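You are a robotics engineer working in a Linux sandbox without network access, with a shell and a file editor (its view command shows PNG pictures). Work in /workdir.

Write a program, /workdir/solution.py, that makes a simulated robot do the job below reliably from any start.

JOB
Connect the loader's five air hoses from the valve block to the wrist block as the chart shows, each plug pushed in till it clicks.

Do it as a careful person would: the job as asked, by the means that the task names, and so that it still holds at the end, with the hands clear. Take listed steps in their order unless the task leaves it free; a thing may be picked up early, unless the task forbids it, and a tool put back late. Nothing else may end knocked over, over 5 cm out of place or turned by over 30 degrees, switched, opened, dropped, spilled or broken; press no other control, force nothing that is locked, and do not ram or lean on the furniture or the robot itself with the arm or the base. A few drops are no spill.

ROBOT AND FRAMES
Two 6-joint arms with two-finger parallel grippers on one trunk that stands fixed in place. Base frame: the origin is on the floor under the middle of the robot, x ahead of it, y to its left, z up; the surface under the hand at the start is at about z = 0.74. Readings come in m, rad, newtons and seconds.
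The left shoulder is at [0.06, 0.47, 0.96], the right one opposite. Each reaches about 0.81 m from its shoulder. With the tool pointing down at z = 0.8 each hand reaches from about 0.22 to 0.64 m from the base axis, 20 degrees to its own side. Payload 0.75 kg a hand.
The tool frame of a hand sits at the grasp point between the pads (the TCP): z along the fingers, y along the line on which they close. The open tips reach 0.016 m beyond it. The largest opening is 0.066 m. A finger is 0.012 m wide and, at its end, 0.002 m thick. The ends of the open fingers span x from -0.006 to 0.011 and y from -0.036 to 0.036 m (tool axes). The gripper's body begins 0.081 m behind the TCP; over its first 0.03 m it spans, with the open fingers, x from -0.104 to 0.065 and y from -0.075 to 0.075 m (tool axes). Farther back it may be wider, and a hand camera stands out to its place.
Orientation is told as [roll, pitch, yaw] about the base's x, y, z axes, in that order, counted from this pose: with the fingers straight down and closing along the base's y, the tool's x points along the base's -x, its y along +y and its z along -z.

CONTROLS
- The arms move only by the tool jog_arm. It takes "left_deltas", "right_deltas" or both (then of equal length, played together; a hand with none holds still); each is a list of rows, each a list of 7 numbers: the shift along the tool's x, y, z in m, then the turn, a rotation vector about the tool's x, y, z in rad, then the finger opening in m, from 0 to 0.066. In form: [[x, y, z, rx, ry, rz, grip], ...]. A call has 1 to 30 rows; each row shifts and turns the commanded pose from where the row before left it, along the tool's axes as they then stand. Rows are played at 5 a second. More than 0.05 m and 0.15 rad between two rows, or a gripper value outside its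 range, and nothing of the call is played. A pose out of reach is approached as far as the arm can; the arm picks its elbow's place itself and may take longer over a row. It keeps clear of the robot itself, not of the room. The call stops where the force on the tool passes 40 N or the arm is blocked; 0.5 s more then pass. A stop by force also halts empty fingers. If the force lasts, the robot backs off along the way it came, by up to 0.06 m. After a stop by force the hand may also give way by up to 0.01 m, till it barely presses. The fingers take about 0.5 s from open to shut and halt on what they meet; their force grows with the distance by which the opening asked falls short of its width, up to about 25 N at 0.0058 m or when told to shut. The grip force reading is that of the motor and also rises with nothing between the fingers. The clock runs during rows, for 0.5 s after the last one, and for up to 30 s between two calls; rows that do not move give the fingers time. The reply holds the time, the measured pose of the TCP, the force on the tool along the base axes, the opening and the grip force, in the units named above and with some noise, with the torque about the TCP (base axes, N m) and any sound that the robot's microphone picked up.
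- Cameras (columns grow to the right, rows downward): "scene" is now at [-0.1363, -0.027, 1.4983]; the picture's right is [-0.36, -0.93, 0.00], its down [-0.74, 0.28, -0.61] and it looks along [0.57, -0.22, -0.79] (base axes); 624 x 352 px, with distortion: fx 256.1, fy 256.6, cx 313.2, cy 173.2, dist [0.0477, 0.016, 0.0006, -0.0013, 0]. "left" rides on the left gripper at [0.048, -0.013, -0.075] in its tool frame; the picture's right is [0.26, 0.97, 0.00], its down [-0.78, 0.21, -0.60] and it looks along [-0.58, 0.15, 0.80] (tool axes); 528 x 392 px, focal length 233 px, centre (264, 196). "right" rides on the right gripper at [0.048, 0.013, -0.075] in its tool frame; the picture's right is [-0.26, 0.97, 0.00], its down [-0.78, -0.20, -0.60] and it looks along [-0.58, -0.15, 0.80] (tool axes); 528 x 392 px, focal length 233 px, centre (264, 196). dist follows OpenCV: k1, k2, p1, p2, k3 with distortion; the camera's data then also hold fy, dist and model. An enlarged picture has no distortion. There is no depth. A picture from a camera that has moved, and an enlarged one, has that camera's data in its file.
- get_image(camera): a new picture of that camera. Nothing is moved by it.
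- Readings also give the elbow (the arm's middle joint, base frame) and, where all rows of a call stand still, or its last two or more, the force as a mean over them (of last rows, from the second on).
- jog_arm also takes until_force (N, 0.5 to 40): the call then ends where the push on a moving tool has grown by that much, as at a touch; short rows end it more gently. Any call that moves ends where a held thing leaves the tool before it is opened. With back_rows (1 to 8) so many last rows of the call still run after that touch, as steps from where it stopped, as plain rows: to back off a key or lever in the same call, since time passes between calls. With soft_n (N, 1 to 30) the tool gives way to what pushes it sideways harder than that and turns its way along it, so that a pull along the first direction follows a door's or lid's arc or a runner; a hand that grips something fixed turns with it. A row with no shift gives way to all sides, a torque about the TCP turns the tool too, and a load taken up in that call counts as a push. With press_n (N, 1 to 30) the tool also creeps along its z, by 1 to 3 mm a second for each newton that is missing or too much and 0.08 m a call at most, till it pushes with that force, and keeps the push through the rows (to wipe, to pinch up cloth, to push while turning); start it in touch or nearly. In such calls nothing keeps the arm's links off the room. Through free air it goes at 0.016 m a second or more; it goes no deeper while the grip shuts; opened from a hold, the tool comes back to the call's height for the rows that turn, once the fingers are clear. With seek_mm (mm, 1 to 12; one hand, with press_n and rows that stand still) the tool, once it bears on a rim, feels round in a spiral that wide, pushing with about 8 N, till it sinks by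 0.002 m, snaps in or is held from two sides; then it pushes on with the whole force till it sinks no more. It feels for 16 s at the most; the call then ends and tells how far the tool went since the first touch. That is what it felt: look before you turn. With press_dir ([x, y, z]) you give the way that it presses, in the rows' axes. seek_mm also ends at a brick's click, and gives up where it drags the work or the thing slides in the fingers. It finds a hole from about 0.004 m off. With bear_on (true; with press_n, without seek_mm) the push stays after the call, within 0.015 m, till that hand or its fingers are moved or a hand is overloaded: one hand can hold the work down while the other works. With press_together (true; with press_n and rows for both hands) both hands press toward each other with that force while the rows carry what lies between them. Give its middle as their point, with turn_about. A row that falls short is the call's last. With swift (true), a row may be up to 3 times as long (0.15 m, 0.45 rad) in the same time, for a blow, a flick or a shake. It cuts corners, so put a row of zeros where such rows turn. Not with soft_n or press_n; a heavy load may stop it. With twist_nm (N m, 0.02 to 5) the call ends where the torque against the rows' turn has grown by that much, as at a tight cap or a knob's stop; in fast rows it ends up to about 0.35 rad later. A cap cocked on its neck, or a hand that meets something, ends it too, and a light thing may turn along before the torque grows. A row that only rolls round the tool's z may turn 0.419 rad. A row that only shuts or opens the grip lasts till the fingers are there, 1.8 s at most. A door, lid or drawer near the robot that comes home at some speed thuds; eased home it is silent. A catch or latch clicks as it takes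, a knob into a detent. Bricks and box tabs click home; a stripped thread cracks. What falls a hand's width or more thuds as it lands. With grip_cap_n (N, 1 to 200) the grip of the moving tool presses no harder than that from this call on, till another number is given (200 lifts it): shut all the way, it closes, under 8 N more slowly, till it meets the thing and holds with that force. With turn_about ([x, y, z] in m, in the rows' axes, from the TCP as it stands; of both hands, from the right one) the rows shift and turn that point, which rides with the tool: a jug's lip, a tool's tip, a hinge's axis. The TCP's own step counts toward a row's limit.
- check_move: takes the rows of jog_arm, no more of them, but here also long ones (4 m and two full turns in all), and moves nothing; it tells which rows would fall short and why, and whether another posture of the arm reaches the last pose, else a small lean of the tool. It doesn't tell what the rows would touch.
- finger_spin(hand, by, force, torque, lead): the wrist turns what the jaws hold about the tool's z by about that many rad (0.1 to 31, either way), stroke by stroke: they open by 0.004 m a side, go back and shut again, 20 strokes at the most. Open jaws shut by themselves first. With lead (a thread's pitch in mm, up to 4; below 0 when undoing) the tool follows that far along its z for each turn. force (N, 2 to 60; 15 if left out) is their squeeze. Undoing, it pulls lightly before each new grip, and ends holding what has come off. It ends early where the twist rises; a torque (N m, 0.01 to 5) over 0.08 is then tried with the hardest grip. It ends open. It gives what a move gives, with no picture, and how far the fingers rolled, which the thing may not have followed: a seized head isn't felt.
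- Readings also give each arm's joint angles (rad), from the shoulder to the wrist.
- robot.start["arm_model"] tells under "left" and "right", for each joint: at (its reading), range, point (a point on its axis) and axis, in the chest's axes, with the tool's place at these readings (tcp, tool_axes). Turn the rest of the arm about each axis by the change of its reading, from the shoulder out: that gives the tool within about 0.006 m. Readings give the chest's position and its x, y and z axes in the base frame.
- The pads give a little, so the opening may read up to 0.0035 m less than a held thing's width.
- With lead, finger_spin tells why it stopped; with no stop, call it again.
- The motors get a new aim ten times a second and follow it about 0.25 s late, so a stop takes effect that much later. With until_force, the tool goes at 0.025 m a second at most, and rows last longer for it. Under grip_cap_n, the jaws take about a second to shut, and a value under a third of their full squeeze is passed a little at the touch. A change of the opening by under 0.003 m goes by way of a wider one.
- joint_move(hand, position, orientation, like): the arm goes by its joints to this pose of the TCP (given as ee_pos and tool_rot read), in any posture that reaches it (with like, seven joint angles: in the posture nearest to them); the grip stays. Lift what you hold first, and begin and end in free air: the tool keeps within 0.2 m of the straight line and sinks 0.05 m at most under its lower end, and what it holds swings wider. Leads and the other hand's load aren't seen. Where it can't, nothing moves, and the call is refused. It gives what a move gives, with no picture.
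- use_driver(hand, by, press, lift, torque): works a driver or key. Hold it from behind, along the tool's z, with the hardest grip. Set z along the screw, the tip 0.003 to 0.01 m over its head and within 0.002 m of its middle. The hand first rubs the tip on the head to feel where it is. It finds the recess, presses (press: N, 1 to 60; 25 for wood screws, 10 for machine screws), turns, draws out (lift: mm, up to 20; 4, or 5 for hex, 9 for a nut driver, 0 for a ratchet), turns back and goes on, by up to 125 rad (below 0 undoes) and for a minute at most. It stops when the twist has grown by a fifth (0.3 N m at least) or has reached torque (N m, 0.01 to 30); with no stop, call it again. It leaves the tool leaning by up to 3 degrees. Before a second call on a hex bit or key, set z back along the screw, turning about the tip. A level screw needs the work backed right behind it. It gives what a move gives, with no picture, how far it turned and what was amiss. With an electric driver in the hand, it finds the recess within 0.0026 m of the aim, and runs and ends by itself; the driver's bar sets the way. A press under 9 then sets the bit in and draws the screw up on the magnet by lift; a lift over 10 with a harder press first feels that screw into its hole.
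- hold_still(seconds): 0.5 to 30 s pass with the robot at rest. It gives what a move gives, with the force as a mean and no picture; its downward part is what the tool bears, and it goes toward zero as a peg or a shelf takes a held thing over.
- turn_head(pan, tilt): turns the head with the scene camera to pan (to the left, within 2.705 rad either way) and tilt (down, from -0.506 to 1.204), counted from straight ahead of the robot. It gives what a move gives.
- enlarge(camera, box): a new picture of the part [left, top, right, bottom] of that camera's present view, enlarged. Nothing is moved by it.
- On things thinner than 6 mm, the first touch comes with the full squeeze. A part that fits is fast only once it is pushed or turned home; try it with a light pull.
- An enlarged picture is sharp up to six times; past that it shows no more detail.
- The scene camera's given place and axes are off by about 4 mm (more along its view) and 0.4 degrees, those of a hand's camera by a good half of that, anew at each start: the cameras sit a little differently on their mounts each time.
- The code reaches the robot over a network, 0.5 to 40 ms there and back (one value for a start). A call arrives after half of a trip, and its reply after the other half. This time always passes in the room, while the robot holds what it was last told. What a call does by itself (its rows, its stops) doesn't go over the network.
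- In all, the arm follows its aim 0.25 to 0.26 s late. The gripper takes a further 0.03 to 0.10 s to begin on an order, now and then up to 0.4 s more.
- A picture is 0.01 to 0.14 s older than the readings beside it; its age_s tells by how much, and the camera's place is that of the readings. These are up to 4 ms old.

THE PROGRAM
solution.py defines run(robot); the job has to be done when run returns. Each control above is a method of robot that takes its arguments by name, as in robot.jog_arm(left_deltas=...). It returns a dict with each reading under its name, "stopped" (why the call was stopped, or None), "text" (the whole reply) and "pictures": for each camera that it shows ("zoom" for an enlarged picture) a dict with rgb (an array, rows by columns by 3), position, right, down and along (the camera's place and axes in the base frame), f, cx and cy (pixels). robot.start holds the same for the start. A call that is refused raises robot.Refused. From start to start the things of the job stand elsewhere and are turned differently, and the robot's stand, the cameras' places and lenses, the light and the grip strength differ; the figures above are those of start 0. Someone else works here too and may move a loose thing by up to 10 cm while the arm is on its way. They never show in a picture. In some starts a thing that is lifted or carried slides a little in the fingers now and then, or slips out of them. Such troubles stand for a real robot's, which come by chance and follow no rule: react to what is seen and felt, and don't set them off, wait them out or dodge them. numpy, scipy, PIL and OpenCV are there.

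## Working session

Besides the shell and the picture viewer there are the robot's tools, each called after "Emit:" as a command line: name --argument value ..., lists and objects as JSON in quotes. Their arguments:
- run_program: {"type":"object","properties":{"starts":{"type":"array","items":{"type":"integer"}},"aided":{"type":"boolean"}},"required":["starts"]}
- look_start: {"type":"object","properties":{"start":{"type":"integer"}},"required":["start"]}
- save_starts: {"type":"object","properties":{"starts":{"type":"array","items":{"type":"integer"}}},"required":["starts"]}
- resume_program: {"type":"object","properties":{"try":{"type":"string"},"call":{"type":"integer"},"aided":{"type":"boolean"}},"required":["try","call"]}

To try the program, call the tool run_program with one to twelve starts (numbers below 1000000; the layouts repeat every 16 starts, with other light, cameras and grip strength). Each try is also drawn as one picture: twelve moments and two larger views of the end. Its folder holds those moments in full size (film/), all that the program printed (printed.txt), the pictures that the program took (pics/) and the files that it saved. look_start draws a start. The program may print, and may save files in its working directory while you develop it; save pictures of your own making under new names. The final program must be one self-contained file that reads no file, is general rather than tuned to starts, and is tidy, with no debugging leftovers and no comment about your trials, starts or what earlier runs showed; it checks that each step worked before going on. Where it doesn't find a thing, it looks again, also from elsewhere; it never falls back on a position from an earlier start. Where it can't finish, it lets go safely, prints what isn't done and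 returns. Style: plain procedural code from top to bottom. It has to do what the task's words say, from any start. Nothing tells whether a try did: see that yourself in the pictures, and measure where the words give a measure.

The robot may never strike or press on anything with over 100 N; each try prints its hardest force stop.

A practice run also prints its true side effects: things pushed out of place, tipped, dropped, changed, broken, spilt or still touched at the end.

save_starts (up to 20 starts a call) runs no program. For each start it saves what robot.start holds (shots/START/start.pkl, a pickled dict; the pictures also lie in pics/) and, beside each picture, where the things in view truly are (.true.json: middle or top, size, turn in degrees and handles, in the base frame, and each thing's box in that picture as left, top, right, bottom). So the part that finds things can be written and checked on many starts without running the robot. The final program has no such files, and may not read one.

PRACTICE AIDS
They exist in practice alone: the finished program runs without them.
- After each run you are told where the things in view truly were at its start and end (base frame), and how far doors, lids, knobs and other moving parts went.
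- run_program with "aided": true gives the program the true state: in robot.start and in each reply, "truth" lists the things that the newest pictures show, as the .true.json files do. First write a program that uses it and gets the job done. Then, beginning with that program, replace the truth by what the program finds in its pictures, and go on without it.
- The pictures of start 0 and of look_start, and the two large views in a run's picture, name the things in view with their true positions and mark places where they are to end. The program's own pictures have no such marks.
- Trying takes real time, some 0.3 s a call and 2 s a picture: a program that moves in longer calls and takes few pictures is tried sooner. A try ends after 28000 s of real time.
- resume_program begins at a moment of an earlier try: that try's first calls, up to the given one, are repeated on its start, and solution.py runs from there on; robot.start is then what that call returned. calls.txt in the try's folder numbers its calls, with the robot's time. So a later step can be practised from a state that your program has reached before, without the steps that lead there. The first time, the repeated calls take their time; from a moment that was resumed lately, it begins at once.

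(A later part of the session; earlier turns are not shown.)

View /workdir/tmp/a.png

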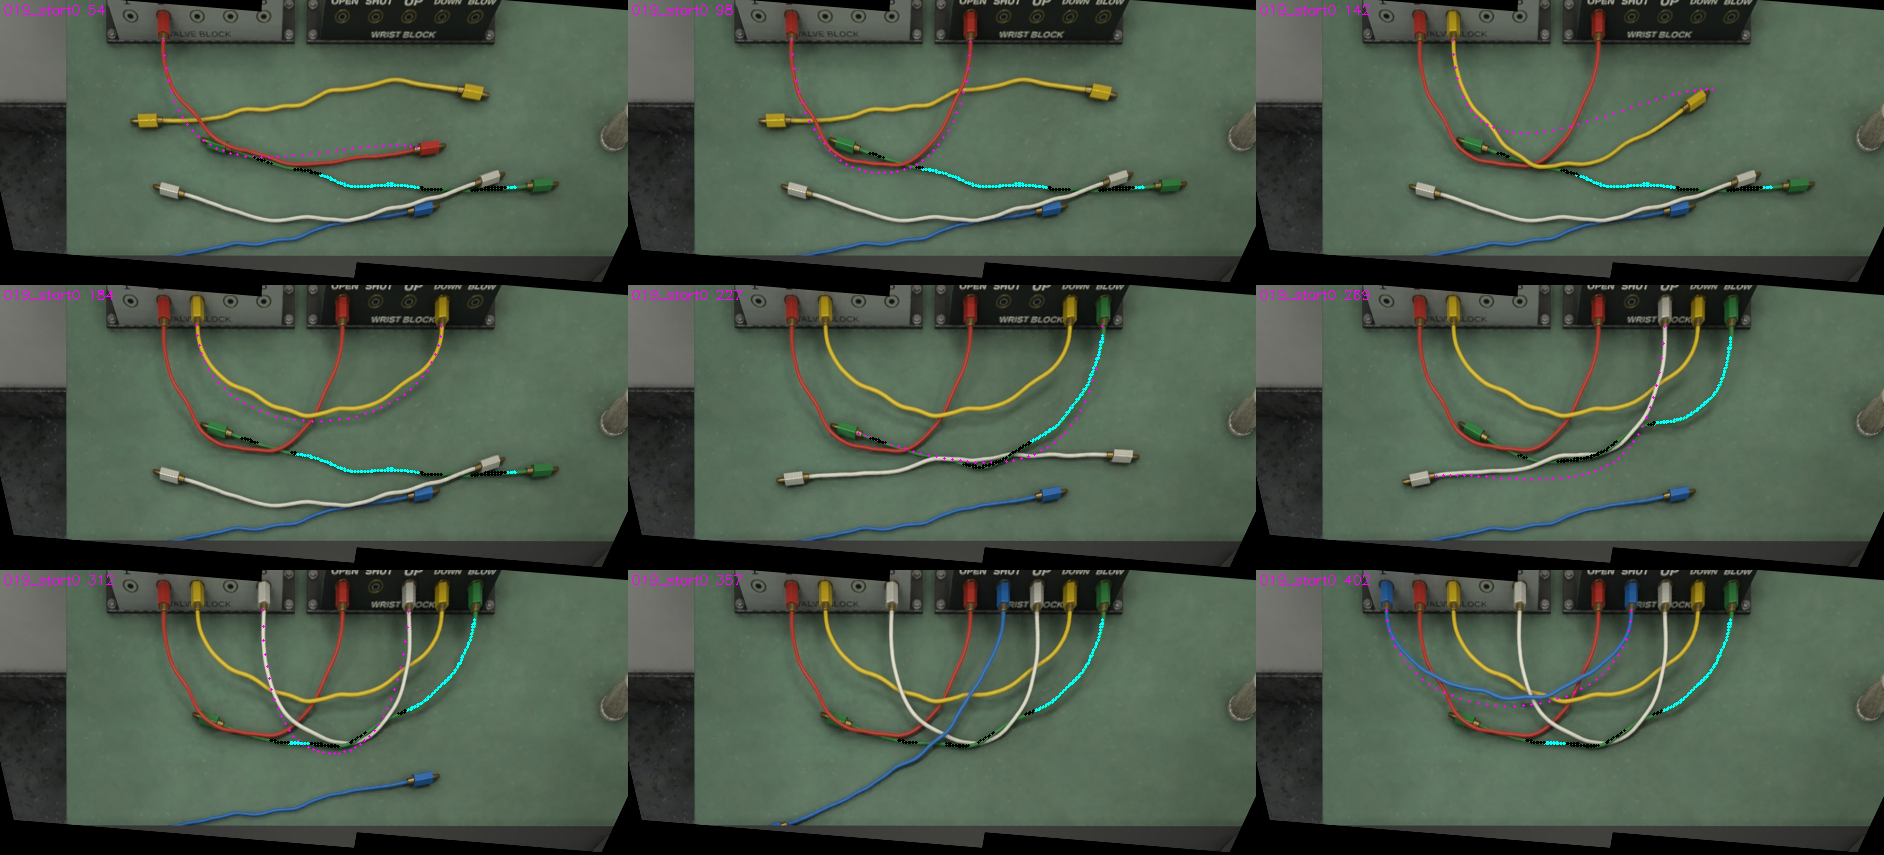

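```bash
cd /workdir && wc -l src/*.py && cat build.py && cat src/p1_vision.py
```

```text
   36 src/devhead.py
  322 src/p1_vision.py
  197 src/p2_plugs.py
  215 src/p3_motion.py
  356 src/p4_job.py
 1126 total
import sys,re
src=''.join(open(f'/workdir/src/{p}.py').read() for p in ('p1_vision','p2_plugs','p3_motion','p4_job'))
if len(sys.argv)>1 and sys.argv[1]=='final':
    src=''.join(l for l in src.splitlines(True) if not re.match(r'\s*note(_\w+)?\(',l))
else:
    src+=open('/workdir/src/devhead.py').read()+f"RESUME = {repr('/workdir/runs/'+sys.argv[1]) if len(sys.argv)>1 else None}\n"
compile(src,'solution.py','exec'); open('/workdir/solution.py','w').write(src)
"""Connect the loader's five air hoses from the valve block to the wrist block as the chart shows.

A plug's frame has x along its nose and its origin in the middle of its hexagon. A block's frame has x into its
ports and its origin at the mouth of the middle port. Lengths are in m, angles in rad, forces in N.
"""
import cv2
import numpy as np
from scipy.optimize import least_squares, linear_sum_assignment
from scipy.spatial.transform import Rotation

UP = np.array([0.0, 0.0, 1.0])
TOOL_DOWN = np.diag([-1.0, 1.0, -1.0])
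HANDS = ('left', 'right')
BLOCK_NAMES = ('valve', 'wrist')
COLOURS = ('blue', 'red', 'yellow', 'green', 'white')
ENDS = {(colour, side) for colour in COLOURS for side in (0, 1)}

TABLE_Z = 0.74
PORT_Z = 0.785
PORT_PITCH = 0.044
BLOCK_TOP = 0.0355
RING_RADIUS = 0.00896
FACE_RES = 0.0005

HEX_RADIUS = 0.0088
HEX_HALF = 0.0128
NOSE_RADIUS = 0.0033
NOSE_TIP = 0.0252
FERRULE_RADII = (0.0056, 0.0046)
FERRULE_END = -0.0211
HOSE_RADIUS = 0.003
HOSE_LENGTH = 0.43
LYING_Z = TABLE_Z + 0.0076

JOINTS = [0, 1, 3, 4, 5, 6]
JOINT_STIFFNESS = np.array([77.0, 240.0, 210.0, 46.0, 95.0, 30.0])
FULL_STRETCH = 0.59
WIDE_OPEN = 0.066
FINGER_TIP = 0.016
HOVER = 0.055
PITCHES = np.radians([26, 20, 14])


# ---------------------------------------------------------------- geometry and pictures

def unit(vector):
    return np.asarray(vector, float) / np.linalg.norm(vector)


def rotation(vector):
    return cv2.Rodrigues(np.asarray(vector, float))[0]


def rotation_vector(matrix):
    skew = np.array([matrix[2, 1] - matrix[1, 2], matrix[0, 2] - matrix[2, 0], matrix[1, 0] - matrix[0, 1]]) / 2
    return skew if np.linalg.norm(skew) < 1e-3 and np.trace(matrix) > 0 else cv2.Rodrigues(matrix)[0].ravel()


def frame_along(axis, roll=0.0):
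    """A frame with x along the axis and y level, then rolled about x."""
    side = unit(np.cross(UP, axis))
    return np.c_[unit(axis), side, np.cross(unit(axis), side)] @ rotation([roll, 0, 0])


def project(view, points):
    rays = np.asarray(points) - view['position']
    depth = np.maximum(rays @ view['along'], 1e-3)
    return np.stack([view['f'] * (rays @ view['right']) / depth + view['cx'],
                     view['f'] * (rays @ view['down']) / depth + view['cy']], -1)


def corrected(view, error, pivot):
    """The view with its camera turned about the pivot by error[3:] and shifted by error[:3]."""
    turn = rotation(error[3:])
    axes = {name: turn @ view[name] for name in ('right', 'down', 'along')}
    return {**view, **axes, 'position': pivot + turn @ (view['position'] - pivot) + error[:3]}


def rectify(view, origin, across, down, width, height, res):
    """The picture on a plane: pixel (i, j) shows the point origin + res * (i * across + j * down)."""
    lens = np.array([[view['f'], 0, view['cx'] - 0.5], [0, view['f'], view['cy'] - 0.5], [0, 0, 1]])
    axes = np.array([view['right'], view['down'], view['along']])
    mapping = lens @ axes @ np.c_[across * res, down * res, origin - view['position']]
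    return cv2.warpPerspective(view['rgb'].astype(np.float32), mapping, (width, height),
                               flags=cv2.INTER_LINEAR | cv2.WARP_INVERSE_MAP)


def sample(image, pixels):
    """Values at a grid of (column, row) places."""
    return cv2.remap(image, pixels.astype(np.float32), None, cv2.INTER_LINEAR)


def blur(image, sigma):
    return cv2.GaussianBlur(image, (0, 0), sigma)


def ramp(value, zero, one):
    return np.clip((value - zero) / (one - zero), 0, 1)


def vertex(before, at, after):
    """Where the parabola through three neighbouring values has its top."""
    return np.clip(0.5 * (before - after) / np.minimum(before - 2 * at + after, -1e-9), -1, 1)


def peak(score):
    """Column, row and height of the highest point; the height is -1 where that lies on the border."""
    j, i = np.unravel_index(score.argmax(), score.shape)
    if 0 < i < score.shape[1] - 1 and 0 < j < score.shape[0] - 1:
        return i + vertex(*score[j, i - 1:i + 2]), j + vertex(*score[j - 1:j + 2, i]), float(score[j, i])
    return i, j, -1.0


def mat_colour(view):
    """Log colour of the green mat, which every other colour is judged against; None if too little of it shows."""
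    logs = np.log(blur(view['rgb'].astype(np.float32), 1.5)[::3, ::3].reshape(-1, 3) + 4)
    tint = (logs[:, 0] + logs[:, 2]) / 2 - logs[:, 1]
    mat = logs[(tint > -0.42) & (tint < -0.09) & (logs[:, 1] > np.log(45)) & (np.abs(logs[:, 0] - logs[:, 2]) < 0.45)]
    if len(mat) < 200:
        return None
    return (np.median(mat - mat[:, 1:2], 0) + np.median(mat[:, 1])).astype(np.float32)


def colour_maps(image, mat):
    """How far each pixel is of each hose colour, of brass and of the mat, from 0 to 1."""
    logs = np.log(image + 4) - mat
    red, blue = logs[..., 0] - logs[..., 1], logs[..., 2] - logs[..., 1]
    lit = ramp(logs.max(-1), -1.6, -1.2)
    warm = ramp(red, 0.08, 0.2) * ramp(red, 0.8, 0.6) * lit
    return {'blue': ramp(blue - red, 0.35, 0.75) * ramp(blue, 0.15, 0.4) * lit,
            'red': ramp(red, 0.6, 0.95) * lit,
            'yellow': warm * ramp(blue, -0.5, -0.85),
            'green': ramp(red, -0.17, -0.36) * ramp(blue, -0.08, -0.25) * lit,
            'white': ramp(red, 0.06, 0.15) * ramp(np.hypot(red - 0.21, blue - 0.08), 0.25, 0.15)
            * ramp(logs[..., 1], -0.55, -0.2),
            'brass': warm * ramp(blue, -0.05, -0.2) * ramp(blue, -1.0, -0.7),
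            'mat': ramp(np.hypot(red, blue), 0.2, 0.12) * lit}


# ---------------------------------------------------------------- the blocks

def brassiness(image):
    image = image + 12
    return np.log(np.minimum(image[..., 0], 1.3 * image[..., 1]) / image[..., 2])


def ring_score(image, res):
    """Correlation of a rectified face with a port's brass ring."""
    steps = np.arange(-int(0.015 / res), int(0.015 / res) + 1) * res
    radius = np.hypot(*np.meshgrid(steps, steps))
    inside = (radius > 0.005) & (radius < 0.0145)
    ring = np.exp(-0.5 * ((radius - RING_RADIUS) / 0.0013) ** 2)
    ring = unit((ring - ring[inside].mean()) * inside).astype(np.float32)
    disc = (inside / inside.sum()).astype(np.float32)
    brass = brassiness(image)
    spread = np.maximum(cv2.filter2D(brass * brass, -1, disc) - cv2.filter2D(brass, -1, disc) ** 2, 0)
    return cv2.filter2D(brass, -1, ring) / np.sqrt((spread + 0.03 ** 2) * inside.sum())


def find_port_rows(view, middle):
    """The two best rows of five rings around a point, from left to right, as (score, centre, yaw)."""
    res, found, rows = 0.001, [], []
    for yaw in np.radians(np.arange(-12, 12.1, 1.5)):
        ahead, left, _ = rotation(UP * yaw).T
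        origin = np.r_[middle[:2], PORT_Z] + 0.2 * ahead + 0.5 * left
        rings = cv2.dilate(ring_score(rectify(view, origin, -left, -ahead, 1000, 400, res), res), np.ones((3, 3)))
        five = np.array([np.roll(rings, round(k * PORT_PITCH / res), 1) for k in range(-2, 3)])
        score = (five.mean(0) + five.min(0)) / 2
        for _ in range(3):
            j, i = np.unravel_index(score.argmax(), score.shape)
            found.append((score[j, i], origin - res * (i * left + j * ahead), yaw))
            score[:, max(0, i - 200):i + 200] = -1
    for row in sorted(found, key=lambda row: -row[0]):
        if all(np.linalg.norm(row[1] - other[1]) > 0.2 for other in rows):
            rows.append(row)
    return sorted(rows[:2], key=lambda row: -row[1][1])


def block_faces(block):
    """The planes of the front and of the top, as rectify takes them."""
    ahead, left, _ = block['frame'].T
    corner = block['centre'] + 0.14 * left
    return [(corner + 0.06 * UP, -left, -UP, 560, 240, FACE_RES),
            (corner + 0.07 * ahead + BLOCK_TOP * UP, -left, -ahead, 560, 180, FACE_RES)]


def texture(image):
    grey = np.log(image[..., :2].mean(2) + 20)
    return blur(grey, 1.2) - blur(grey, 5)


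def measure_block(view, centre, yaw):
    """A block's frame from its five rings, with patches of its lettering to know it by; None without the rings."""
    places = np.arange(2, -3, -1)
    for _ in range(3):
        left, rings, scores = rotation(UP * yaw)[:, 1], [], []
        for place in places:
            origin = centre + left * (place * PORT_PITCH + 0.025) + UP * 0.025
            i, j, score = peak(ring_score(rectify(view, origin, -left, -UP, 101, 101, FACE_RES), FACE_RES)[34:67, 34:67])
            ray = origin - FACE_RES * ((i + 34) * left + (j + 34) * UP) - view['position']
            rings.append(view['position'] + ray * (PORT_Z - view['position'][2]) / ray[2])
            scores.append(score)
        centre, step = np.mean(rings, 0), places @ np.array(rings) / 10
        yaw = np.arctan2(-step[0], step[1])
        view = {**view, 'position': centre + (view['position'] - centre) * PORT_PITCH / np.linalg.norm(step)}
    note('block', centre, np.degrees(yaw), np.array(scores), np.linalg.norm(step))
    if min(scores) < 0.4 or abs(np.linalg.norm(step) - PORT_PITCH) > 0.0005:
        return None
    block = {'centre': centre, 'frame': rotation(UP * yaw), 'patches': []}
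    columns = 280 - 88 * places
    front = ([(i, 120, 26, 26) for i in columns] + [(i + d, 76, 22, 18) for i in columns for d in (-14, 14)]
             + [(i, 170, 24, 16) for i in 280 + 36 * places])
    top = [(i + d, 112, 22, 22) for i in columns for d in (-14, 14)] + [(i, 66, 26, 18) for i in 280 + 40 * places]
    pictures = [rectify(view, *face) for face in block_faces(block)]
    for picture, boxes in zip(pictures, (front, top)):
        fine = texture(picture)
        block['patches'].append([(i, j, fine[j - h:j + h + 1, i - w:i + w + 1].copy()) for i, j, w, h in boxes])
    block['labels'] = [lettering(pictures[1][86:136, i - 44:i + 45]) for i in columns]
    return block


def port_place(block, port):
    return block['centre'] + block['frame'][:, 1] * (2 - port) * PORT_PITCH


def match_patches(view, block, reach):
    """Pairs of a point on the block and the pixel where the view shows it."""
    pairs = []
    for face, patches in zip(block_faces(block), block['patches']):
        origin, across, down = face[:3]
        fine = np.pad(texture(rectify(view, *face)), reach)
        for i, j, patch in patches:
            h, w = patch.shape[0] // 2, patch.shape[1] // 2
            window = fine[j - h:j + h + 1 + 2 * reach, i - w:i + w + 1 + 2 * reach]
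            di, dj, score = peak(cv2.matchTemplate(window, patch, cv2.TM_CCOEFF_NORMED))
            if score > 0.6:
                point = origin + FACE_RES * (i * across + j * down)
                pairs.append((point, project(view, point + FACE_RES * ((di - reach) * across + (dj - reach) * down))))
    return pairs


def locate_hand(view, blocks, tcp):
    """The shift and turn that make a hand camera's view agree with the blocks; None if too little of them shows."""
    error = np.zeros(6)
    for reach in (40, 12, 5):
        pairs = [pair for block in blocks for pair in match_patches(corrected(view, error, tcp), block, reach)]
        if len(pairs) < 6:
            return None
        points, pixels = map(np.array, zip(*pairs))
        weights = np.linalg.norm(points - view['position'], axis=1)[:, None] / view['f'] / 0.0003

        def misfit(trial):
            misses = (project(corrected(view, trial, tcp), points) - pixels) * weights
            return np.r_[misses.ravel(), trial / np.repeat([0.01, 0.06], 3)]

        for scale in (10, 3, 1) if reach > 10 else (1,):
            error = least_squares(misfit, error, loss='cauchy', f_scale=scale, x_scale=np.repeat([0.001, 0.01], 3)).x
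    agreeing = np.sum(np.hypot(*misfit(error)[:-6].reshape(-1, 2).T) < 3)
    note('locate', error[:3] * 1e3, np.degrees(error[3:]), agreeing)
    return error if agreeing >= 9 else None


# ---------------------------------------------------------------- the chart

def lettering(image):
    """The shape of the word or digit in a picture, light or dark, as a unit vector."""
    grey = image.mean(2)
    ink = np.abs(grey - np.median(grey))
    _, parts, boxes, _ = cv2.connectedComponentsWithStats((ink > 0.45 * np.percentile(ink, 98)).astype(np.uint8))
    letters = [k for k, (_, top, _, height, _) in enumerate(boxes) if 0 < top < len(ink) - height and height > 10]
    if not letters:
        return np.zeros(48 * 20)
    i, j, w, h = cv2.boundingRect(np.isin(parts, letters).astype(np.uint8))
    shape = blur(cv2.resize(ink[j:j + h, i:i + w], (48, 20), interpolation=cv2.INTER_AREA), 1.0).ravel()
    return unit(shape - shape.mean())


def find_bars(image, mat):
    """Left and right end of the chart's bar of each colour but white, in pixels; None if one is missing."""
    maps, bars = colour_maps(image, mat), {}
    for colour in COLOURS[:4]:
        mask = cv2.morphologyEx((maps[colour] > 0.5).astype(np.uint8), cv2.MORPH_CLOSE, np.ones((1, 9)))
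        outlines = [cv2.convexHull(outline) for outline in cv2.findContours(mask, cv2.RETR_EXTERNAL, 1)[0]]
        for outline in sorted(outlines, key=cv2.contourArea, reverse=True):
            sides = sorted(cv2.minAreaRect(outline)[1])
            if sides[0] > 6 and 4 < sides[1] / sides[0] < 14 and cv2.contourArea(outline) > 0.8 * np.prod(sides):
                pixels = np.argwhere(cv2.fillConvexPoly(np.zeros_like(mask), outline, 1))[:, ::-1]
                middle = pixels.mean(0)
                along = np.linalg.eigh(np.cov(pixels.T))[1][:, 1]
                half = np.sqrt(3) * np.std(pixels @ along) * along * np.sign(along[0])
                bars[colour] = np.array([middle - half, middle + half])
                break
    return bars if len(bars) == 4 else None


def read_chart(view, mat, blocks, middle):
    """For each colour, its port on the valve block and on the wrist block; None if the chart can't be read."""
    left = blocks[0]['frame'][:, 1]
    image = rectify(view, middle + 0.3 * left + 0.2 * UP, -left, -UP, 800, 530, 0.00075)
    bars = find_bars(image, mat)
    if bars is None:
        return None
    order = sorted(bars, key=lambda colour: bars[colour][:, 1].mean())
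    ends = np.concatenate([bars[colour] for colour in order])
    readings = []
    for white in range(5):
        upright = np.array([(x, 75 + 50 * row) for row in range(5) if row != white for x in (100, 400)], float)
        mapping = cv2.findHomography(ends, upright)[0]
        if mapping is None or np.abs(cv2.perspectiveTransform(ends[None], mapping) - upright).max() > 5:
            continue
        sheet = cv2.warpPerspective(image, mapping, (560, 350))
        likeness, ports = 0, []
        for block, columns in zip(blocks, (slice(25, 92), slice(410, 555))):
            words = [lettering(sheet[50 + 50 * row:100 + 50 * row, columns]) for row in range(5)]
            match = np.array(words) @ np.array(block['labels']).T
            rows, chosen = linear_sum_assignment(-match)
            likeness += match[rows, chosen].mean() / 2
            ports.append(chosen.tolist())
            note('chart', white, match[rows, chosen], np.sort(match, 1)[:, -2])
        readings.append((likeness, dict(zip(order[:white] + ['white'] + order[white:], zip(*ports)))))
    likeness, chart = max(readings, key=lambda reading: reading[0], default=(0, None))
    return chart if likeness > 0.6 else None
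```

```bash
cd /workdir && cat src/p2_plugs.py src/p3_motion.py
```

```text
# ---------------------------------------------------------------- plugs and rings

def table_maps(views, mat, middle, size):
    """Colour maps of a patch of the table from above, a pixel a mm with columns along x and rows along y.

    Under (colour, 'gap') is each point's distance from the nearest thing of that colour.
    """
    origin = np.r_[middle[:2] - np.array(size) / 2, LYING_Z]
    width, height = (round(1000 * side) for side in size)
    image = np.max([rectify(view, origin, *np.eye(3)[:2], width, height, 0.001) for view in views], 0)
    maps = {**colour_maps(blur(image, 0.6), mat), 'origin': origin[:2]}
    for colour in COLOURS:
        solid = cv2.morphologyEx((maps[colour] > 0.5).astype(np.uint8), cv2.MORPH_OPEN, np.ones((3, 3)))
        maps[colour, 'gap'] = np.minimum(cv2.distanceTransform(1 - solid, cv2.DIST_L2, 5), 100) / 1000
    return maps


def values_at(maps, name, centres, headings=0.0, along=0, across=0):
    """A map's values at the points (along, across), in mm, from each centre with its heading; a row for each."""
    x, y = [grid.ravel() / 1000 for grid in np.meshgrid(along, across)]
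    cos, sin = np.cos(np.atleast_1d(headings))[:, None], np.sin(np.atleast_1d(headings))[:, None]
    points = np.atleast_2d(centres)[:, None, :2] + np.stack([cos * x - sin * y, sin * x + cos * y], -1)
    return sample(maps[name], 1000 * (points - maps['origin']))


def cover(maps, name, centres, headings, along, across):
    return values_at(maps, name, centres, headings, along, across).mean(1)


def find_plugs(maps, colour):
    """The plugs of a colour that lie on the table: thick bars with brass at both ends and a hose behind."""
    thick = blur(maps[colour], 5) - blur(maps[colour], 15)
    tops = (thick > 0.36) & (thick == cv2.dilate(thick, np.ones((15, 15))))
    shifts = np.arange(-0.006, 0.0061, 0.001)
    dx, dy, headings = [grid.ravel() for grid in np.meshgrid(shifts, shifts, np.radians(np.arange(0, 360, 4)))]
    plugs = []
    for j, i in sorted(np.argwhere(tops), key=lambda top: -thick[tuple(top)])[:8]:
        centres = maps['origin'] + np.array([i, j]) / 1000 + np.c_[dx, dy]
        body = cover(maps, colour, centres, headings, (-11, -6, 0, 6, 11), (-6, -2, 2, 6))
        around = (cover(maps, colour, centres, headings, (-10, 0, 10), (-12, 12))
                  + cover(maps, colour, centres, headings, (-18, 18), (-8, 8))) / 2
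        ferrule = cover(maps, 'brass', centres, headings, (-19, -17), (-2, 0, 2))
        nose = cover(maps, 'brass', centres, headings, (19, 22), (-1, 1))
        hose = (cover(maps, colour, centres, headings, (-26, -29, -32, -36), (-1, 1))
                - cover(maps, colour, centres, headings, (29, 32, 36), (-1, 1)))
        score = 0.5 * body - 0.4 * around + 0.15 * ferrule + 0.1 * nose + 0.25 * hose
        k = score.argmax()
        if score[k] < 0.55 or body[k] < 0.55 or ferrule[k] + nose[k] < 0.5 or hose[k] < 0.2:
            continue
        gaps = {other: values_at(maps, (other, 'gap'), centres[k], headings[k], (-8, -4, 0, 3)).min()
                for other in COLOURS if other != colour}
        plugs.append({'colour': colour, 'centre': np.r_[centres[k], LYING_Z], 'frame': rotation(UP * headings[k]),
                      'score': score[k], 'gaps': gaps})
    return sorted(plugs, key=lambda plug: -plug['score'])[:2]


def find_hose(maps, colour):
    """Points along a hose, its heading at each, and how far each lies from the hoses of other colours."""
    thin = blur(maps[colour], 1.5) - blur(maps[colour], 6)
    centres = maps['origin'] + np.argwhere(thin[::2, ::2] > 0.4)[:1000, ::-1] * 0.002
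    if len(centres) == 0:
        return np.zeros((0, 3)), np.zeros(0), np.zeros(0)
    turns = np.radians(np.arange(0, 180, 6))
    fits = np.array([cover(maps, colour, centres, turn, (-14, -9, -4, 0, 4, 9, 14), (-1.5, 0, 1.5))
                     - cover(maps, colour, centres, turn, (-9, 0, 9), (-9, -6, 6, 9)) for turn in turns])
    centres, headings = centres[fits.max(0) > 0.85], turns[fits.argmax(0)][fits.max(0) > 0.85]
    if len(centres) == 0:
        return np.zeros((0, 3)), np.zeros(0), np.zeros(0)
    gaps = np.min([values_at(maps, (other, 'gap'), centres, headings, (-6, 0, 6)).min(1)
                   for other in COLOURS if other != colour], 0)
    return np.c_[centres, np.full(len(centres), LYING_Z)], headings, gaps


def plug_edges(eye):
    """Points on the edges of a plug that show from the eye, and the edges' directions, in the plug's frame."""
    ahead, angles = np.array([1.0, 0, 0]), np.arange(6) * np.pi / 3
    corners = HEX_RADIUS * np.c_[np.zeros(6), np.cos(angles), np.sin(angles)]
    normals = np.c_[np.zeros(6), np.cos(angles + np.pi / 6), np.sin(angles + np.pi / 6)]
    flat = HEX_RADIUS * np.cos(np.pi / 6)
    facing, end, side = normals @ eye > flat, HEX_HALF * ahead, unit(np.cross(ahead, eye))
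    dome = (NOSE_TIP - NOSE_RADIUS) * ahead
    lines = [(corners[k] - end, corners[k] + end, 10) for k in range(6) if facing[k] or facing[k - 1]]
    for sign in (-1, 1):
        lines += [(corners[k] + sign * end, corners[k - 5] + sign * end, 5)
                  for k in range(6) if facing[k] or sign * eye[0] > HEX_HALF]
        lines.append((end + sign * NOSE_RADIUS * side, dome + sign * NOSE_RADIUS * side, 5))
        lines.append((sign * FERRULE_RADII[0] * side - end, sign * FERRULE_RADII[1] * side + FERRULE_END * ahead, 4))
    edges = [(a + (b - a) * (k + 1) / (count + 1), unit(b - a)) for a, b, count in lines for k in range(count)]
    forward = unit(np.cross(eye - dome, side))
    for centre, radius, out in ((dome, NOSE_RADIUS, forward * np.sign(forward[0])),
                                (-end, FERRULE_RADII[0], np.cross(side, ahead))):
        edges += [(centre + radius * (out * np.cos(t) + side * np.sin(t)), side * np.cos(t) - out * np.sin(t))
                  for t in np.linspace(-1.3, 1.3, 9)]
    points, directions = map(np.array, zip(*edges))
    rays = (eye - points) / np.linalg.norm(eye - points, axis=1)[:, None]
    sight = points[:, None] + rays[:, None] * np.arange(0.001, 0.04, 0.001)[:, None]
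    x, radius = sight[..., 0], np.hypot(sight[..., 1], sight[..., 2])
    in_body = (np.abs(x) < HEX_HALF) & ((sight @ normals.T).max(2) < flat - 0.0001)
    in_rear = (x < -HEX_HALF) & (radius < np.where(x > FERRULE_END, FERRULE_RADII[1] - 0.0002, HOSE_RADIUS + 0.0005))
    in_nose = (x > HEX_HALF) & (x < NOSE_TIP - 0.001) & (radius < NOSE_RADIUS - 0.0006)
    shown = ~(in_body | in_rear | in_nose).any(1)
    return points[shown], directions[shown]


def outline(view, centre, frame):
    """A plug's edge points in its own frame, their pixels and normals in the view, and the pixels in a mm."""
    points, directions = plug_edges(frame.T @ (view['position'] - centre))
    pixels = project(view, centre + points @ frame.T)
    along = project(view, centre + (points + 1e-4 * directions) @ frame.T) - pixels
    normals = along[:, ::-1] * [1, -1] / np.linalg.norm(along, axis=1)[:, None]
    return points, pixels, normals, 0.001 * view['f'] / ((centre - view['position']) @ view['along'])


def edge_strength(slopes, places, normals):
    """From 0 to 1, how sharply the picture changes along each normal, at a row of places for each."""
    change = sum(sample(slopes[k], places - 0.5) * normals[:, k, None, None] for k in (0, 1))
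    return 1 - 0.04 / (np.linalg.norm(change, axis=2) + 0.04)


def slide_to_edges(view, slopes, centre, frame):
    """The centre, up to 6 mm across the view, at which a plug's outline covers the most edges."""
    _, pixels, normals, pixels_per_mm = outline(view, centre, frame)
    steps = np.arange(-6, 6.1, 0.4)
    shifts = np.stack(np.meshgrid(steps, steps), -1).reshape(-1, 2)
    right, down = shifts[edge_strength(slopes, pixels[:, None] + shifts * pixels_per_mm, normals).mean(0).argmax()]
    return centre + 0.001 * (right * view['right'] + down * view['down'])


def snap_to_edges(view, slopes, centre, frame, widths):
    """Move a plug's outline onto the picture's edges, seeking them within widths (mm); gives (score, centre, frame)."""
    drift, doubt = np.zeros(6), np.array([0.01, 0.01, 0.01, 0.5, 0.12, 0.12])
    for width in widths:
        points, pixels, normals, pixels_per_mm = outline(view, centre, frame)
        offsets = np.linspace(-2.5, 2.5, 41) * width
        edge = edge_strength(slopes, pixels[:, None] + normals[:, None] * offsets[:, None] * pixels_per_mm, normals)
        before, at, after = edge[:, :-2], edge[:, 1:-1], edge[:, 2:]
        tops = at * (at >= before) * (at >= after)
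        weights = tops * np.exp(-0.5 * (offsets[1:-1] / width) ** 2)
        best = np.arange(len(points)), weights.argmax(1)
        gaps = offsets[1:-1][best[1]] + (offsets[1] - offsets[0]) * vertex(before[best], at[best], after[best])
        motions = [*np.eye(3), *np.cross(np.eye(3)[:, None], points)]
        effect = np.array([((project(view, centre + (points + 1e-5 * motion) @ frame.T) - pixels) * normals).sum(1)
                           for motion in motions]).T / (1e-5 * pixels_per_mm)
        step, noise = np.zeros(6), max(0.6 * width, 0.24)
        for _ in range(4):
            trusted = effect.T * weights[best] / (noise ** 2 + (gaps - effect @ step) ** 2)
            step = np.linalg.solve(trusted @ effect + np.diag(doubt ** -2), trusted @ gaps - drift / doubt ** 2)
        drift += step
        centre, frame = centre + frame @ step[:3], frame @ rotation(step[3:])
    return np.mean(tops[best] * np.exp(-0.5 * ((gaps - effect @ step) / 0.2) ** 2)), centre, frame


def fit_plug(view, guesses):
    """The plug's pose that fits the picture best, from guesses of (centre, axis), as (score, centre, frame)."""
    logs = np.log(view['rgb'].astype(np.float32) + 20)
    soft, sharp = [[cv2.Sobel(blur(logs, sigma), -1, *order, scale=1 / 8) for order in ((1, 0), (0, 1))]
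                   for sigma in (1.8, 1.0)]
    starts = [(centre, frame_along(axis, roll)) for centre, axis in guesses for roll in np.radians(range(0, 60, 10))]
    rough = [snap_to_edges(view, sharp, slide_to_edges(view, soft, centre, frame), frame, (1.0, 0.7, 0.5))
             for centre, frame in starts]
    rough.sort(key=lambda fit: -fit[0])
    fine = [snap_to_edges(view, sharp, centre, frame, (0.7, 0.5, 0.35, 0.25)) for _, centre, frame in rough[:3]]
    return max(fine, key=lambda fit: fit[0])


def fit_ring(view, block, mouth):
    """Where the view puts the ring that should lie around the mouth; None if too little of it shows."""
    left, res, radius = block['frame'][:, 1], 0.0002, RING_RADIUS
    brass = blur(brassiness(rectify(view, mouth + 0.025 * (left + UP), -left, -UP, 251, 251, res)), 1.2)
    angles = np.radians(np.arange(0, 360, 5))
    spokes = np.c_[np.cos(angles), np.sin(angles)]

    def ridge(centres):
        inner, on, outer = [sample(brass, 125 + (centres[:, None] + (radius + offset) * spokes) / res)
                            for offset in (-0.0024, 0, 0.0024)]
        return on - np.maximum(inner, outer)

    steps = np.arange(-0.011, 0.0111, 0.0005)
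    centres = np.stack(np.meshgrid(steps, steps), -1).reshape(-1, 2)
    centre = centres[np.clip(ridge(centres), 0, 0.3).sum(1).argmax()]
    radii = radius + np.linspace(-0.0026, 0.0026, 27)
    for _ in range(3):
        heights = ridge(centre[None])[0]
        shown = heights > max(0.06, 0.45 * np.percentile(heights, 85))
        if shown.sum() < 16:
            note('ring hidden', shown.sum())
            return None
        profiles = sample(brass, 125 + (centre + radii[:, None] * spokes[shown, None]) / res)
        mass = np.maximum(profiles - (profiles[:, 13] - 0.6 * heights[shown])[:, None], 0)
        gaps, effect = mass @ radii / mass.sum(1) - radius, np.c_[spokes[shown], np.full(shown.sum(), radius)]
        step = least_squares(lambda trial: np.r_[(effect @ trial - gaps) / 0.0002, trial[2] / 0.01], np.zeros(3),
                             loss='soft_l1', x_scale=[0.001, 0.001, 0.1]).x
        centre = centre + step[:2]
    note('ring', centre * 1e3, 'size', step[2], 'arc', shown.sum(), 'height', np.median(heights[shown]), 'rms', 1e3 * np.std(effect @ step - gaps))
    return view['position'] + (mouth - centre[0] * left - centre[1] * UP - view['position']) / (1 + step[2])


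# ---------------------------------------------------------------- the hands

def new_hand(robot, name):
    """All that is kept about one hand; error is how far it truly is from its reading, as a shift and a turn."""
    model = robot.start['arm_model'][name]
    joints = {key: np.array(model[key], float)[JOINTS] for key in ('at', 'range', 'point', 'axis')}
    u, _, v = np.linalg.svd(np.array(model['tool_axes']).T)
    hand = {'robot': robot, 'name': name, 'reply': robot.start, 'error': np.zeros(6), 'grip': WIDE_OPEN, 'middle': None,
            'joints': joints, 'tool': (np.array(model['tcp']), u @ v)}
    position, frame = tool_pose(hand)
    view = robot.start['pictures'][name]
    hand['camera'] = {**view, 'position': frame.T @ (view['position'] - position),
                      **{axis: frame.T @ view[axis] for axis in ('right', 'down', 'along')}}
    return hand


def reading(hand, name):
    return np.array(hand['reply'][hand['name'] + '_' + name])


def tool_pose(hand):
    """Where the TCP and the tool's frame truly are, as far as is known."""
    frame = Rotation.from_euler('xyz', reading(hand, 'tool_rot')).as_matrix() @ TOOL_DOWN
    return reading(hand, 'ee_pos') + hand['error'][:3], rotation(hand['error'][3:]) @ frame


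def tool_frame(axis, pitch, roll):
    """The tool over a plug with this axis: its fingers lean toward the nose by pitch, then it rolls about the axis."""
    return frame_along(axis, roll) @ rotation([0, -pitch, 0]) @ TOOL_DOWN


def arm_pose(hand, angles):
    """The TCP, the tool's frame, the Jacobian and the joints' places at these angles."""
    joints, start = hand['joints'], hand['robot'].start
    turn, offset = np.array(start['chest axes']).T, np.array(start['chest position'])
    axes, points = [], []
    for axis, point, angle in zip(joints['axis'], joints['point'], angles - joints['at']):
        axes.append(turn @ axis)
        points.append(turn @ point + offset)
        turn = turn @ rotation(axis * angle)
        offset = points[-1] - turn @ point
    tcp = turn @ hand['tool'][0] + offset
    return tcp, turn @ hand['tool'][1], np.c_[np.cross(axes, tcp - points), axes].T, np.array(points)


def strain(hand, position, frame):
    """How awkward a pose is for the arm: 0 with room to spare, infinite if it is out of reach."""
    position, frame = position - hand['error'][:3], rotation(-hand['error'][3:]) @ frame
    angles = hand['joints']['at'].copy()
    tcp, _, _, points = arm_pose(hand, angles)
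    stretch = np.linalg.norm(position - frame[:, 2] * np.linalg.norm(tcp - points[4]) - points[1])
    if stretch > FULL_STRETCH:
        return np.inf
    for _ in range(25):
        tcp, tool, jacobian, _ = arm_pose(hand, angles)
        miss = np.r_[position - tcp, rotation_vector(frame @ tool.T)]
        if np.abs(miss).max() < 1e-3:
            break
        step = np.linalg.solve(jacobian.T @ jacobian + 1e-5 * np.eye(6), jacobian.T @ miss)
        angles += step * min(1, 0.35 / np.abs(step).max())
    low, high = hand['joints']['range'].T
    if np.abs(miss).max() > 1e-3 or np.any(angles < low + 0.1) or np.any(angles > high - 0.1) or angles[4] < 0.25:
        return np.inf
    return ramp(stretch, FULL_STRETCH - 0.04, FULL_STRETCH) ** 2 + ramp(angles[4], 0.7, 0.25) ** 2


def rows_for(frame, travel, turn, grip, step):
    """Rows that shift a tool with this frame by travel and turn it by turn, both along the base axes."""
    count = int(max(1, np.ceil(np.linalg.norm(travel) / step), np.ceil(np.linalg.norm(turn) / (0.1 + step))))
    return [np.r_[(rotation(turn * k / count) @ frame).T @ travel / count, frame.T @ turn / count, grip].tolist()
            for k in range(count)]


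def shift(hand, travel, turn=np.zeros(3), step=0.03, rest=0):
    """Move the hand's command by a travel and a turn; False if the arm was stopped or fell short."""
    unturn = rotation(-hand['error'][3:])
    rows = rows_for(unturn @ tool_pose(hand)[1], travel, unturn @ turn, hand['grip'], step)
    rows += [[0, 0, 0, 0, 0, 0, hand['grip']]] * rest
    for first in range(0, len(rows), 30):
        hand['reply'] = hand['robot'].jog_arm(**{hand['name'] + '_deltas': rows[first:first + 30]})
        if hand['reply']['stopped'] or 'out of reach' in hand['reply']['text']:
            note('STOP', hand['name'], hand['reply']['stopped'], [l for l in hand['reply']['text'].split('\n') if 'reach' in l])
            return False
    return True


def move(hand, position, frame, step=0.03):
    now, turned = tool_pose(hand)
    return shift(hand, position - now, rotation_vector(frame @ turned.T), step)


def glide(hand, position, frame, axis):
    """A slow step along an axis toward a pose, taking out most of the hand's offset from that line."""
    now, turned = tool_pose(hand)
    miss = position - now
    return shift(hand, 0.7 * miss + 0.3 * axis * (miss @ axis), 0.7 * rotation_vector(frame @ turned.T), 0.004)


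def set_grip(hand, opening):
    hand['grip'] = opening
    shift(hand, np.zeros(3), rest=2)


def holds_plug(hand):
    return hand['grip'] == 0 and 0.011 < reading(hand, 'opening') < 0.019


def in_reach(hand, poses):
    """Whether the robot itself finds that the hand can go through these poses."""
    rows, unturn, (now, turned) = [], rotation(-hand['error'][3:]), tool_pose(hand)
    for position, frame in poses:
        rows += rows_for(unturn @ turned, position - now, unturn @ rotation_vector(frame @ turned.T), hand['grip'], 4)
        now, turned = position, frame
    text = hand['robot'].check_move(**{hand['name'] + '_deltas': rows})['text']
    note('check', hand['name'], text[:200])
    return 'every row is in reach' in text


def park(hand):
    """Take the empty hand up and to its own side, out of the scene camera's view of the table."""
    goal = np.array([0.30, 0.44 if hand['name'] == 'left' else -0.46, 1.02])
    position, frame = tool_pose(hand)
    if position[2] < 0.87:
        shift(hand, UP * (0.89 - position[2]))
    for _ in range(3):
        if np.linalg.norm(tool_pose(hand)[0] - goal) > 0.025:
            move(hand, goal, TOOL_DOWN, 0.04)


# ---------------------------------------------------------------- looking

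def zoom(robot, camera, view, point, angle):
    """An enlarged picture around a point, reaching about an angle to either side; view tells where the camera is."""
    size = np.array(view['rgb'].shape[1::-1])
    half = size / 2 * min(1, 2 * angle * view['f'] / size[0])
    middle = np.clip(project(view, point), half, size - half)
    return robot.enlarge(camera=camera, box=np.r_[middle - half, middle + half].astype(int).tolist())['pictures']['zoom']


def hand_view(hand, point=None, angle=None):
    """The hand camera's picture with the hand's error put right: all of it, or enlarged around a point."""
    position, frame = tool_pose(hand)
    if point is None:
        view = hand['robot'].get_image(camera=hand['name'])['pictures'][hand['name']]
    else:
        view = zoom(hand['robot'], hand['name'], hand['camera'], frame.T @ (point - position), angle)
    view = corrected(view, hand['error'], reading(hand, 'ee_pos'))
    if point is None and mat_colour(view) is not None:
        hand['mat'] = mat_colour(view)
    return view


def update_error(hand, blocks):
    """Measure the hand's error anew against the blocks; False if they didn't show well enough."""
    change = locate_hand(hand_view(hand), blocks, tool_pose(hand)[0])
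    if change is not None:
        turn = rotation_vector(rotation(change[3:]) @ rotation(hand['error'][3:]))
        hand['error'] = np.r_[hand['error'][:3] + change[:3], turn]
    note('error', hand['name'], hand['error'][:3] * 1e3, np.degrees(hand['error'][3:]))
    return change is not None


def survey(robot):
    """Find both blocks and read the chart, turning the head elsewhere if need be; None if that fails."""
    for pan, tilt in ((-0.08, 0.85), (0.1, 0.8), (-0.3, 0.8)):
        robot.turn_head(pan=pan, tilt=tilt)
        scene = robot.get_image(camera='scene')['pictures']['scene']
        ahead = np.array([0.55, 0.9 * np.sin(pan), 0.8])
        wide = zoom(robot, 'scene', scene, ahead, 0.45)
        blocks = [measure_block(zoom(robot, 'scene', scene, centre + 0.01, 0.2), centre, yaw)
                  for _, centre, yaw in find_port_rows(wide, ahead)]
        mat = mat_colour(wide)
        if mat is None or len(blocks) < 2 or None in blocks:
            continue
        behind = (blocks[0]['centre'] + blocks[1]['centre']) / 2 + 0.22 * blocks[0]['frame'][:, 0] + 0.09 * UP
        for aside, angle in ((0, 0.3), (0.12, 0.3), (-0.12, 0.3), (0, 0.5)):
            middle = behind + aside * blocks[0]['frame'][:, 1]
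            chart = read_chart(zoom(robot, 'scene', scene, middle, angle), mat, blocks, middle)
            if chart:
                return {'scene': scene, 'mat': mat, 'blocks': blocks, 'chart': chart, 'seated': set()}
    return None


def calibrate(hand, block, blocks):
    """Show the hand its block, from one place after another, till its error is known."""
    ahead, left, _ = block['frame'].T
    for back, aside, height, pitch in ((0.065, 0, 0.085, 0.45), (0.08, 0.03, 0.11, 0.35), (0.08, -0.03, 0.09, 0.55)):
        move(hand, block['centre'] - back * ahead + aside * left + height * UP, tool_frame(ahead, pitch, 0), 0.04)
        if update_error(hand, blocks):
            return True
    return False


def plugs_in(maps, cell, colours):
    """The plugs of these colours that lie in front of the blocks."""
    block = cell['blocks'][0]
    return [plug for colour in colours for plug in find_plugs(maps, colour)
            if (plug['centre'] - block['centre']) @ block['frame'][:, 0] < 0]


def plugs_from_head(robot, cell, colours):
    valve, wrist = [block['centre'] * [1, 1, 0] + [-0.16, 0, LYING_Z] for block in cell['blocks']]
    views = [zoom(robot, 'scene', cell['scene'], point, 0.31) for point in (valve + [0, 0.03, 0], wrist - [0, 0.08, 0])]
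    cell['table'] = table_maps(views, cell['mat'], (valve + wrist) / 2 - [0.01, 0.02, 0], (0.38, 0.9))
    return plugs_in(cell['table'], cell, colours)


def plugs_from_hand(hand, cell, colours, aside):
    """Look straight down beside the robot's deck, which hides the table's near edge from the head."""
    side = HANDS.index(hand['name'])
    position = np.array([0.27, cell['blocks'][side]['centre'][1] + (1 - 2 * side) * aside, 0.98])
    move(hand, position, tool_frame(np.array([1.0, 0, 0]), -0.1, 0), 0.04)
    return plugs_in(table_maps([hand_view(hand)], hand['mat'], position, (0.3, 0.56)), cell, colours)
```

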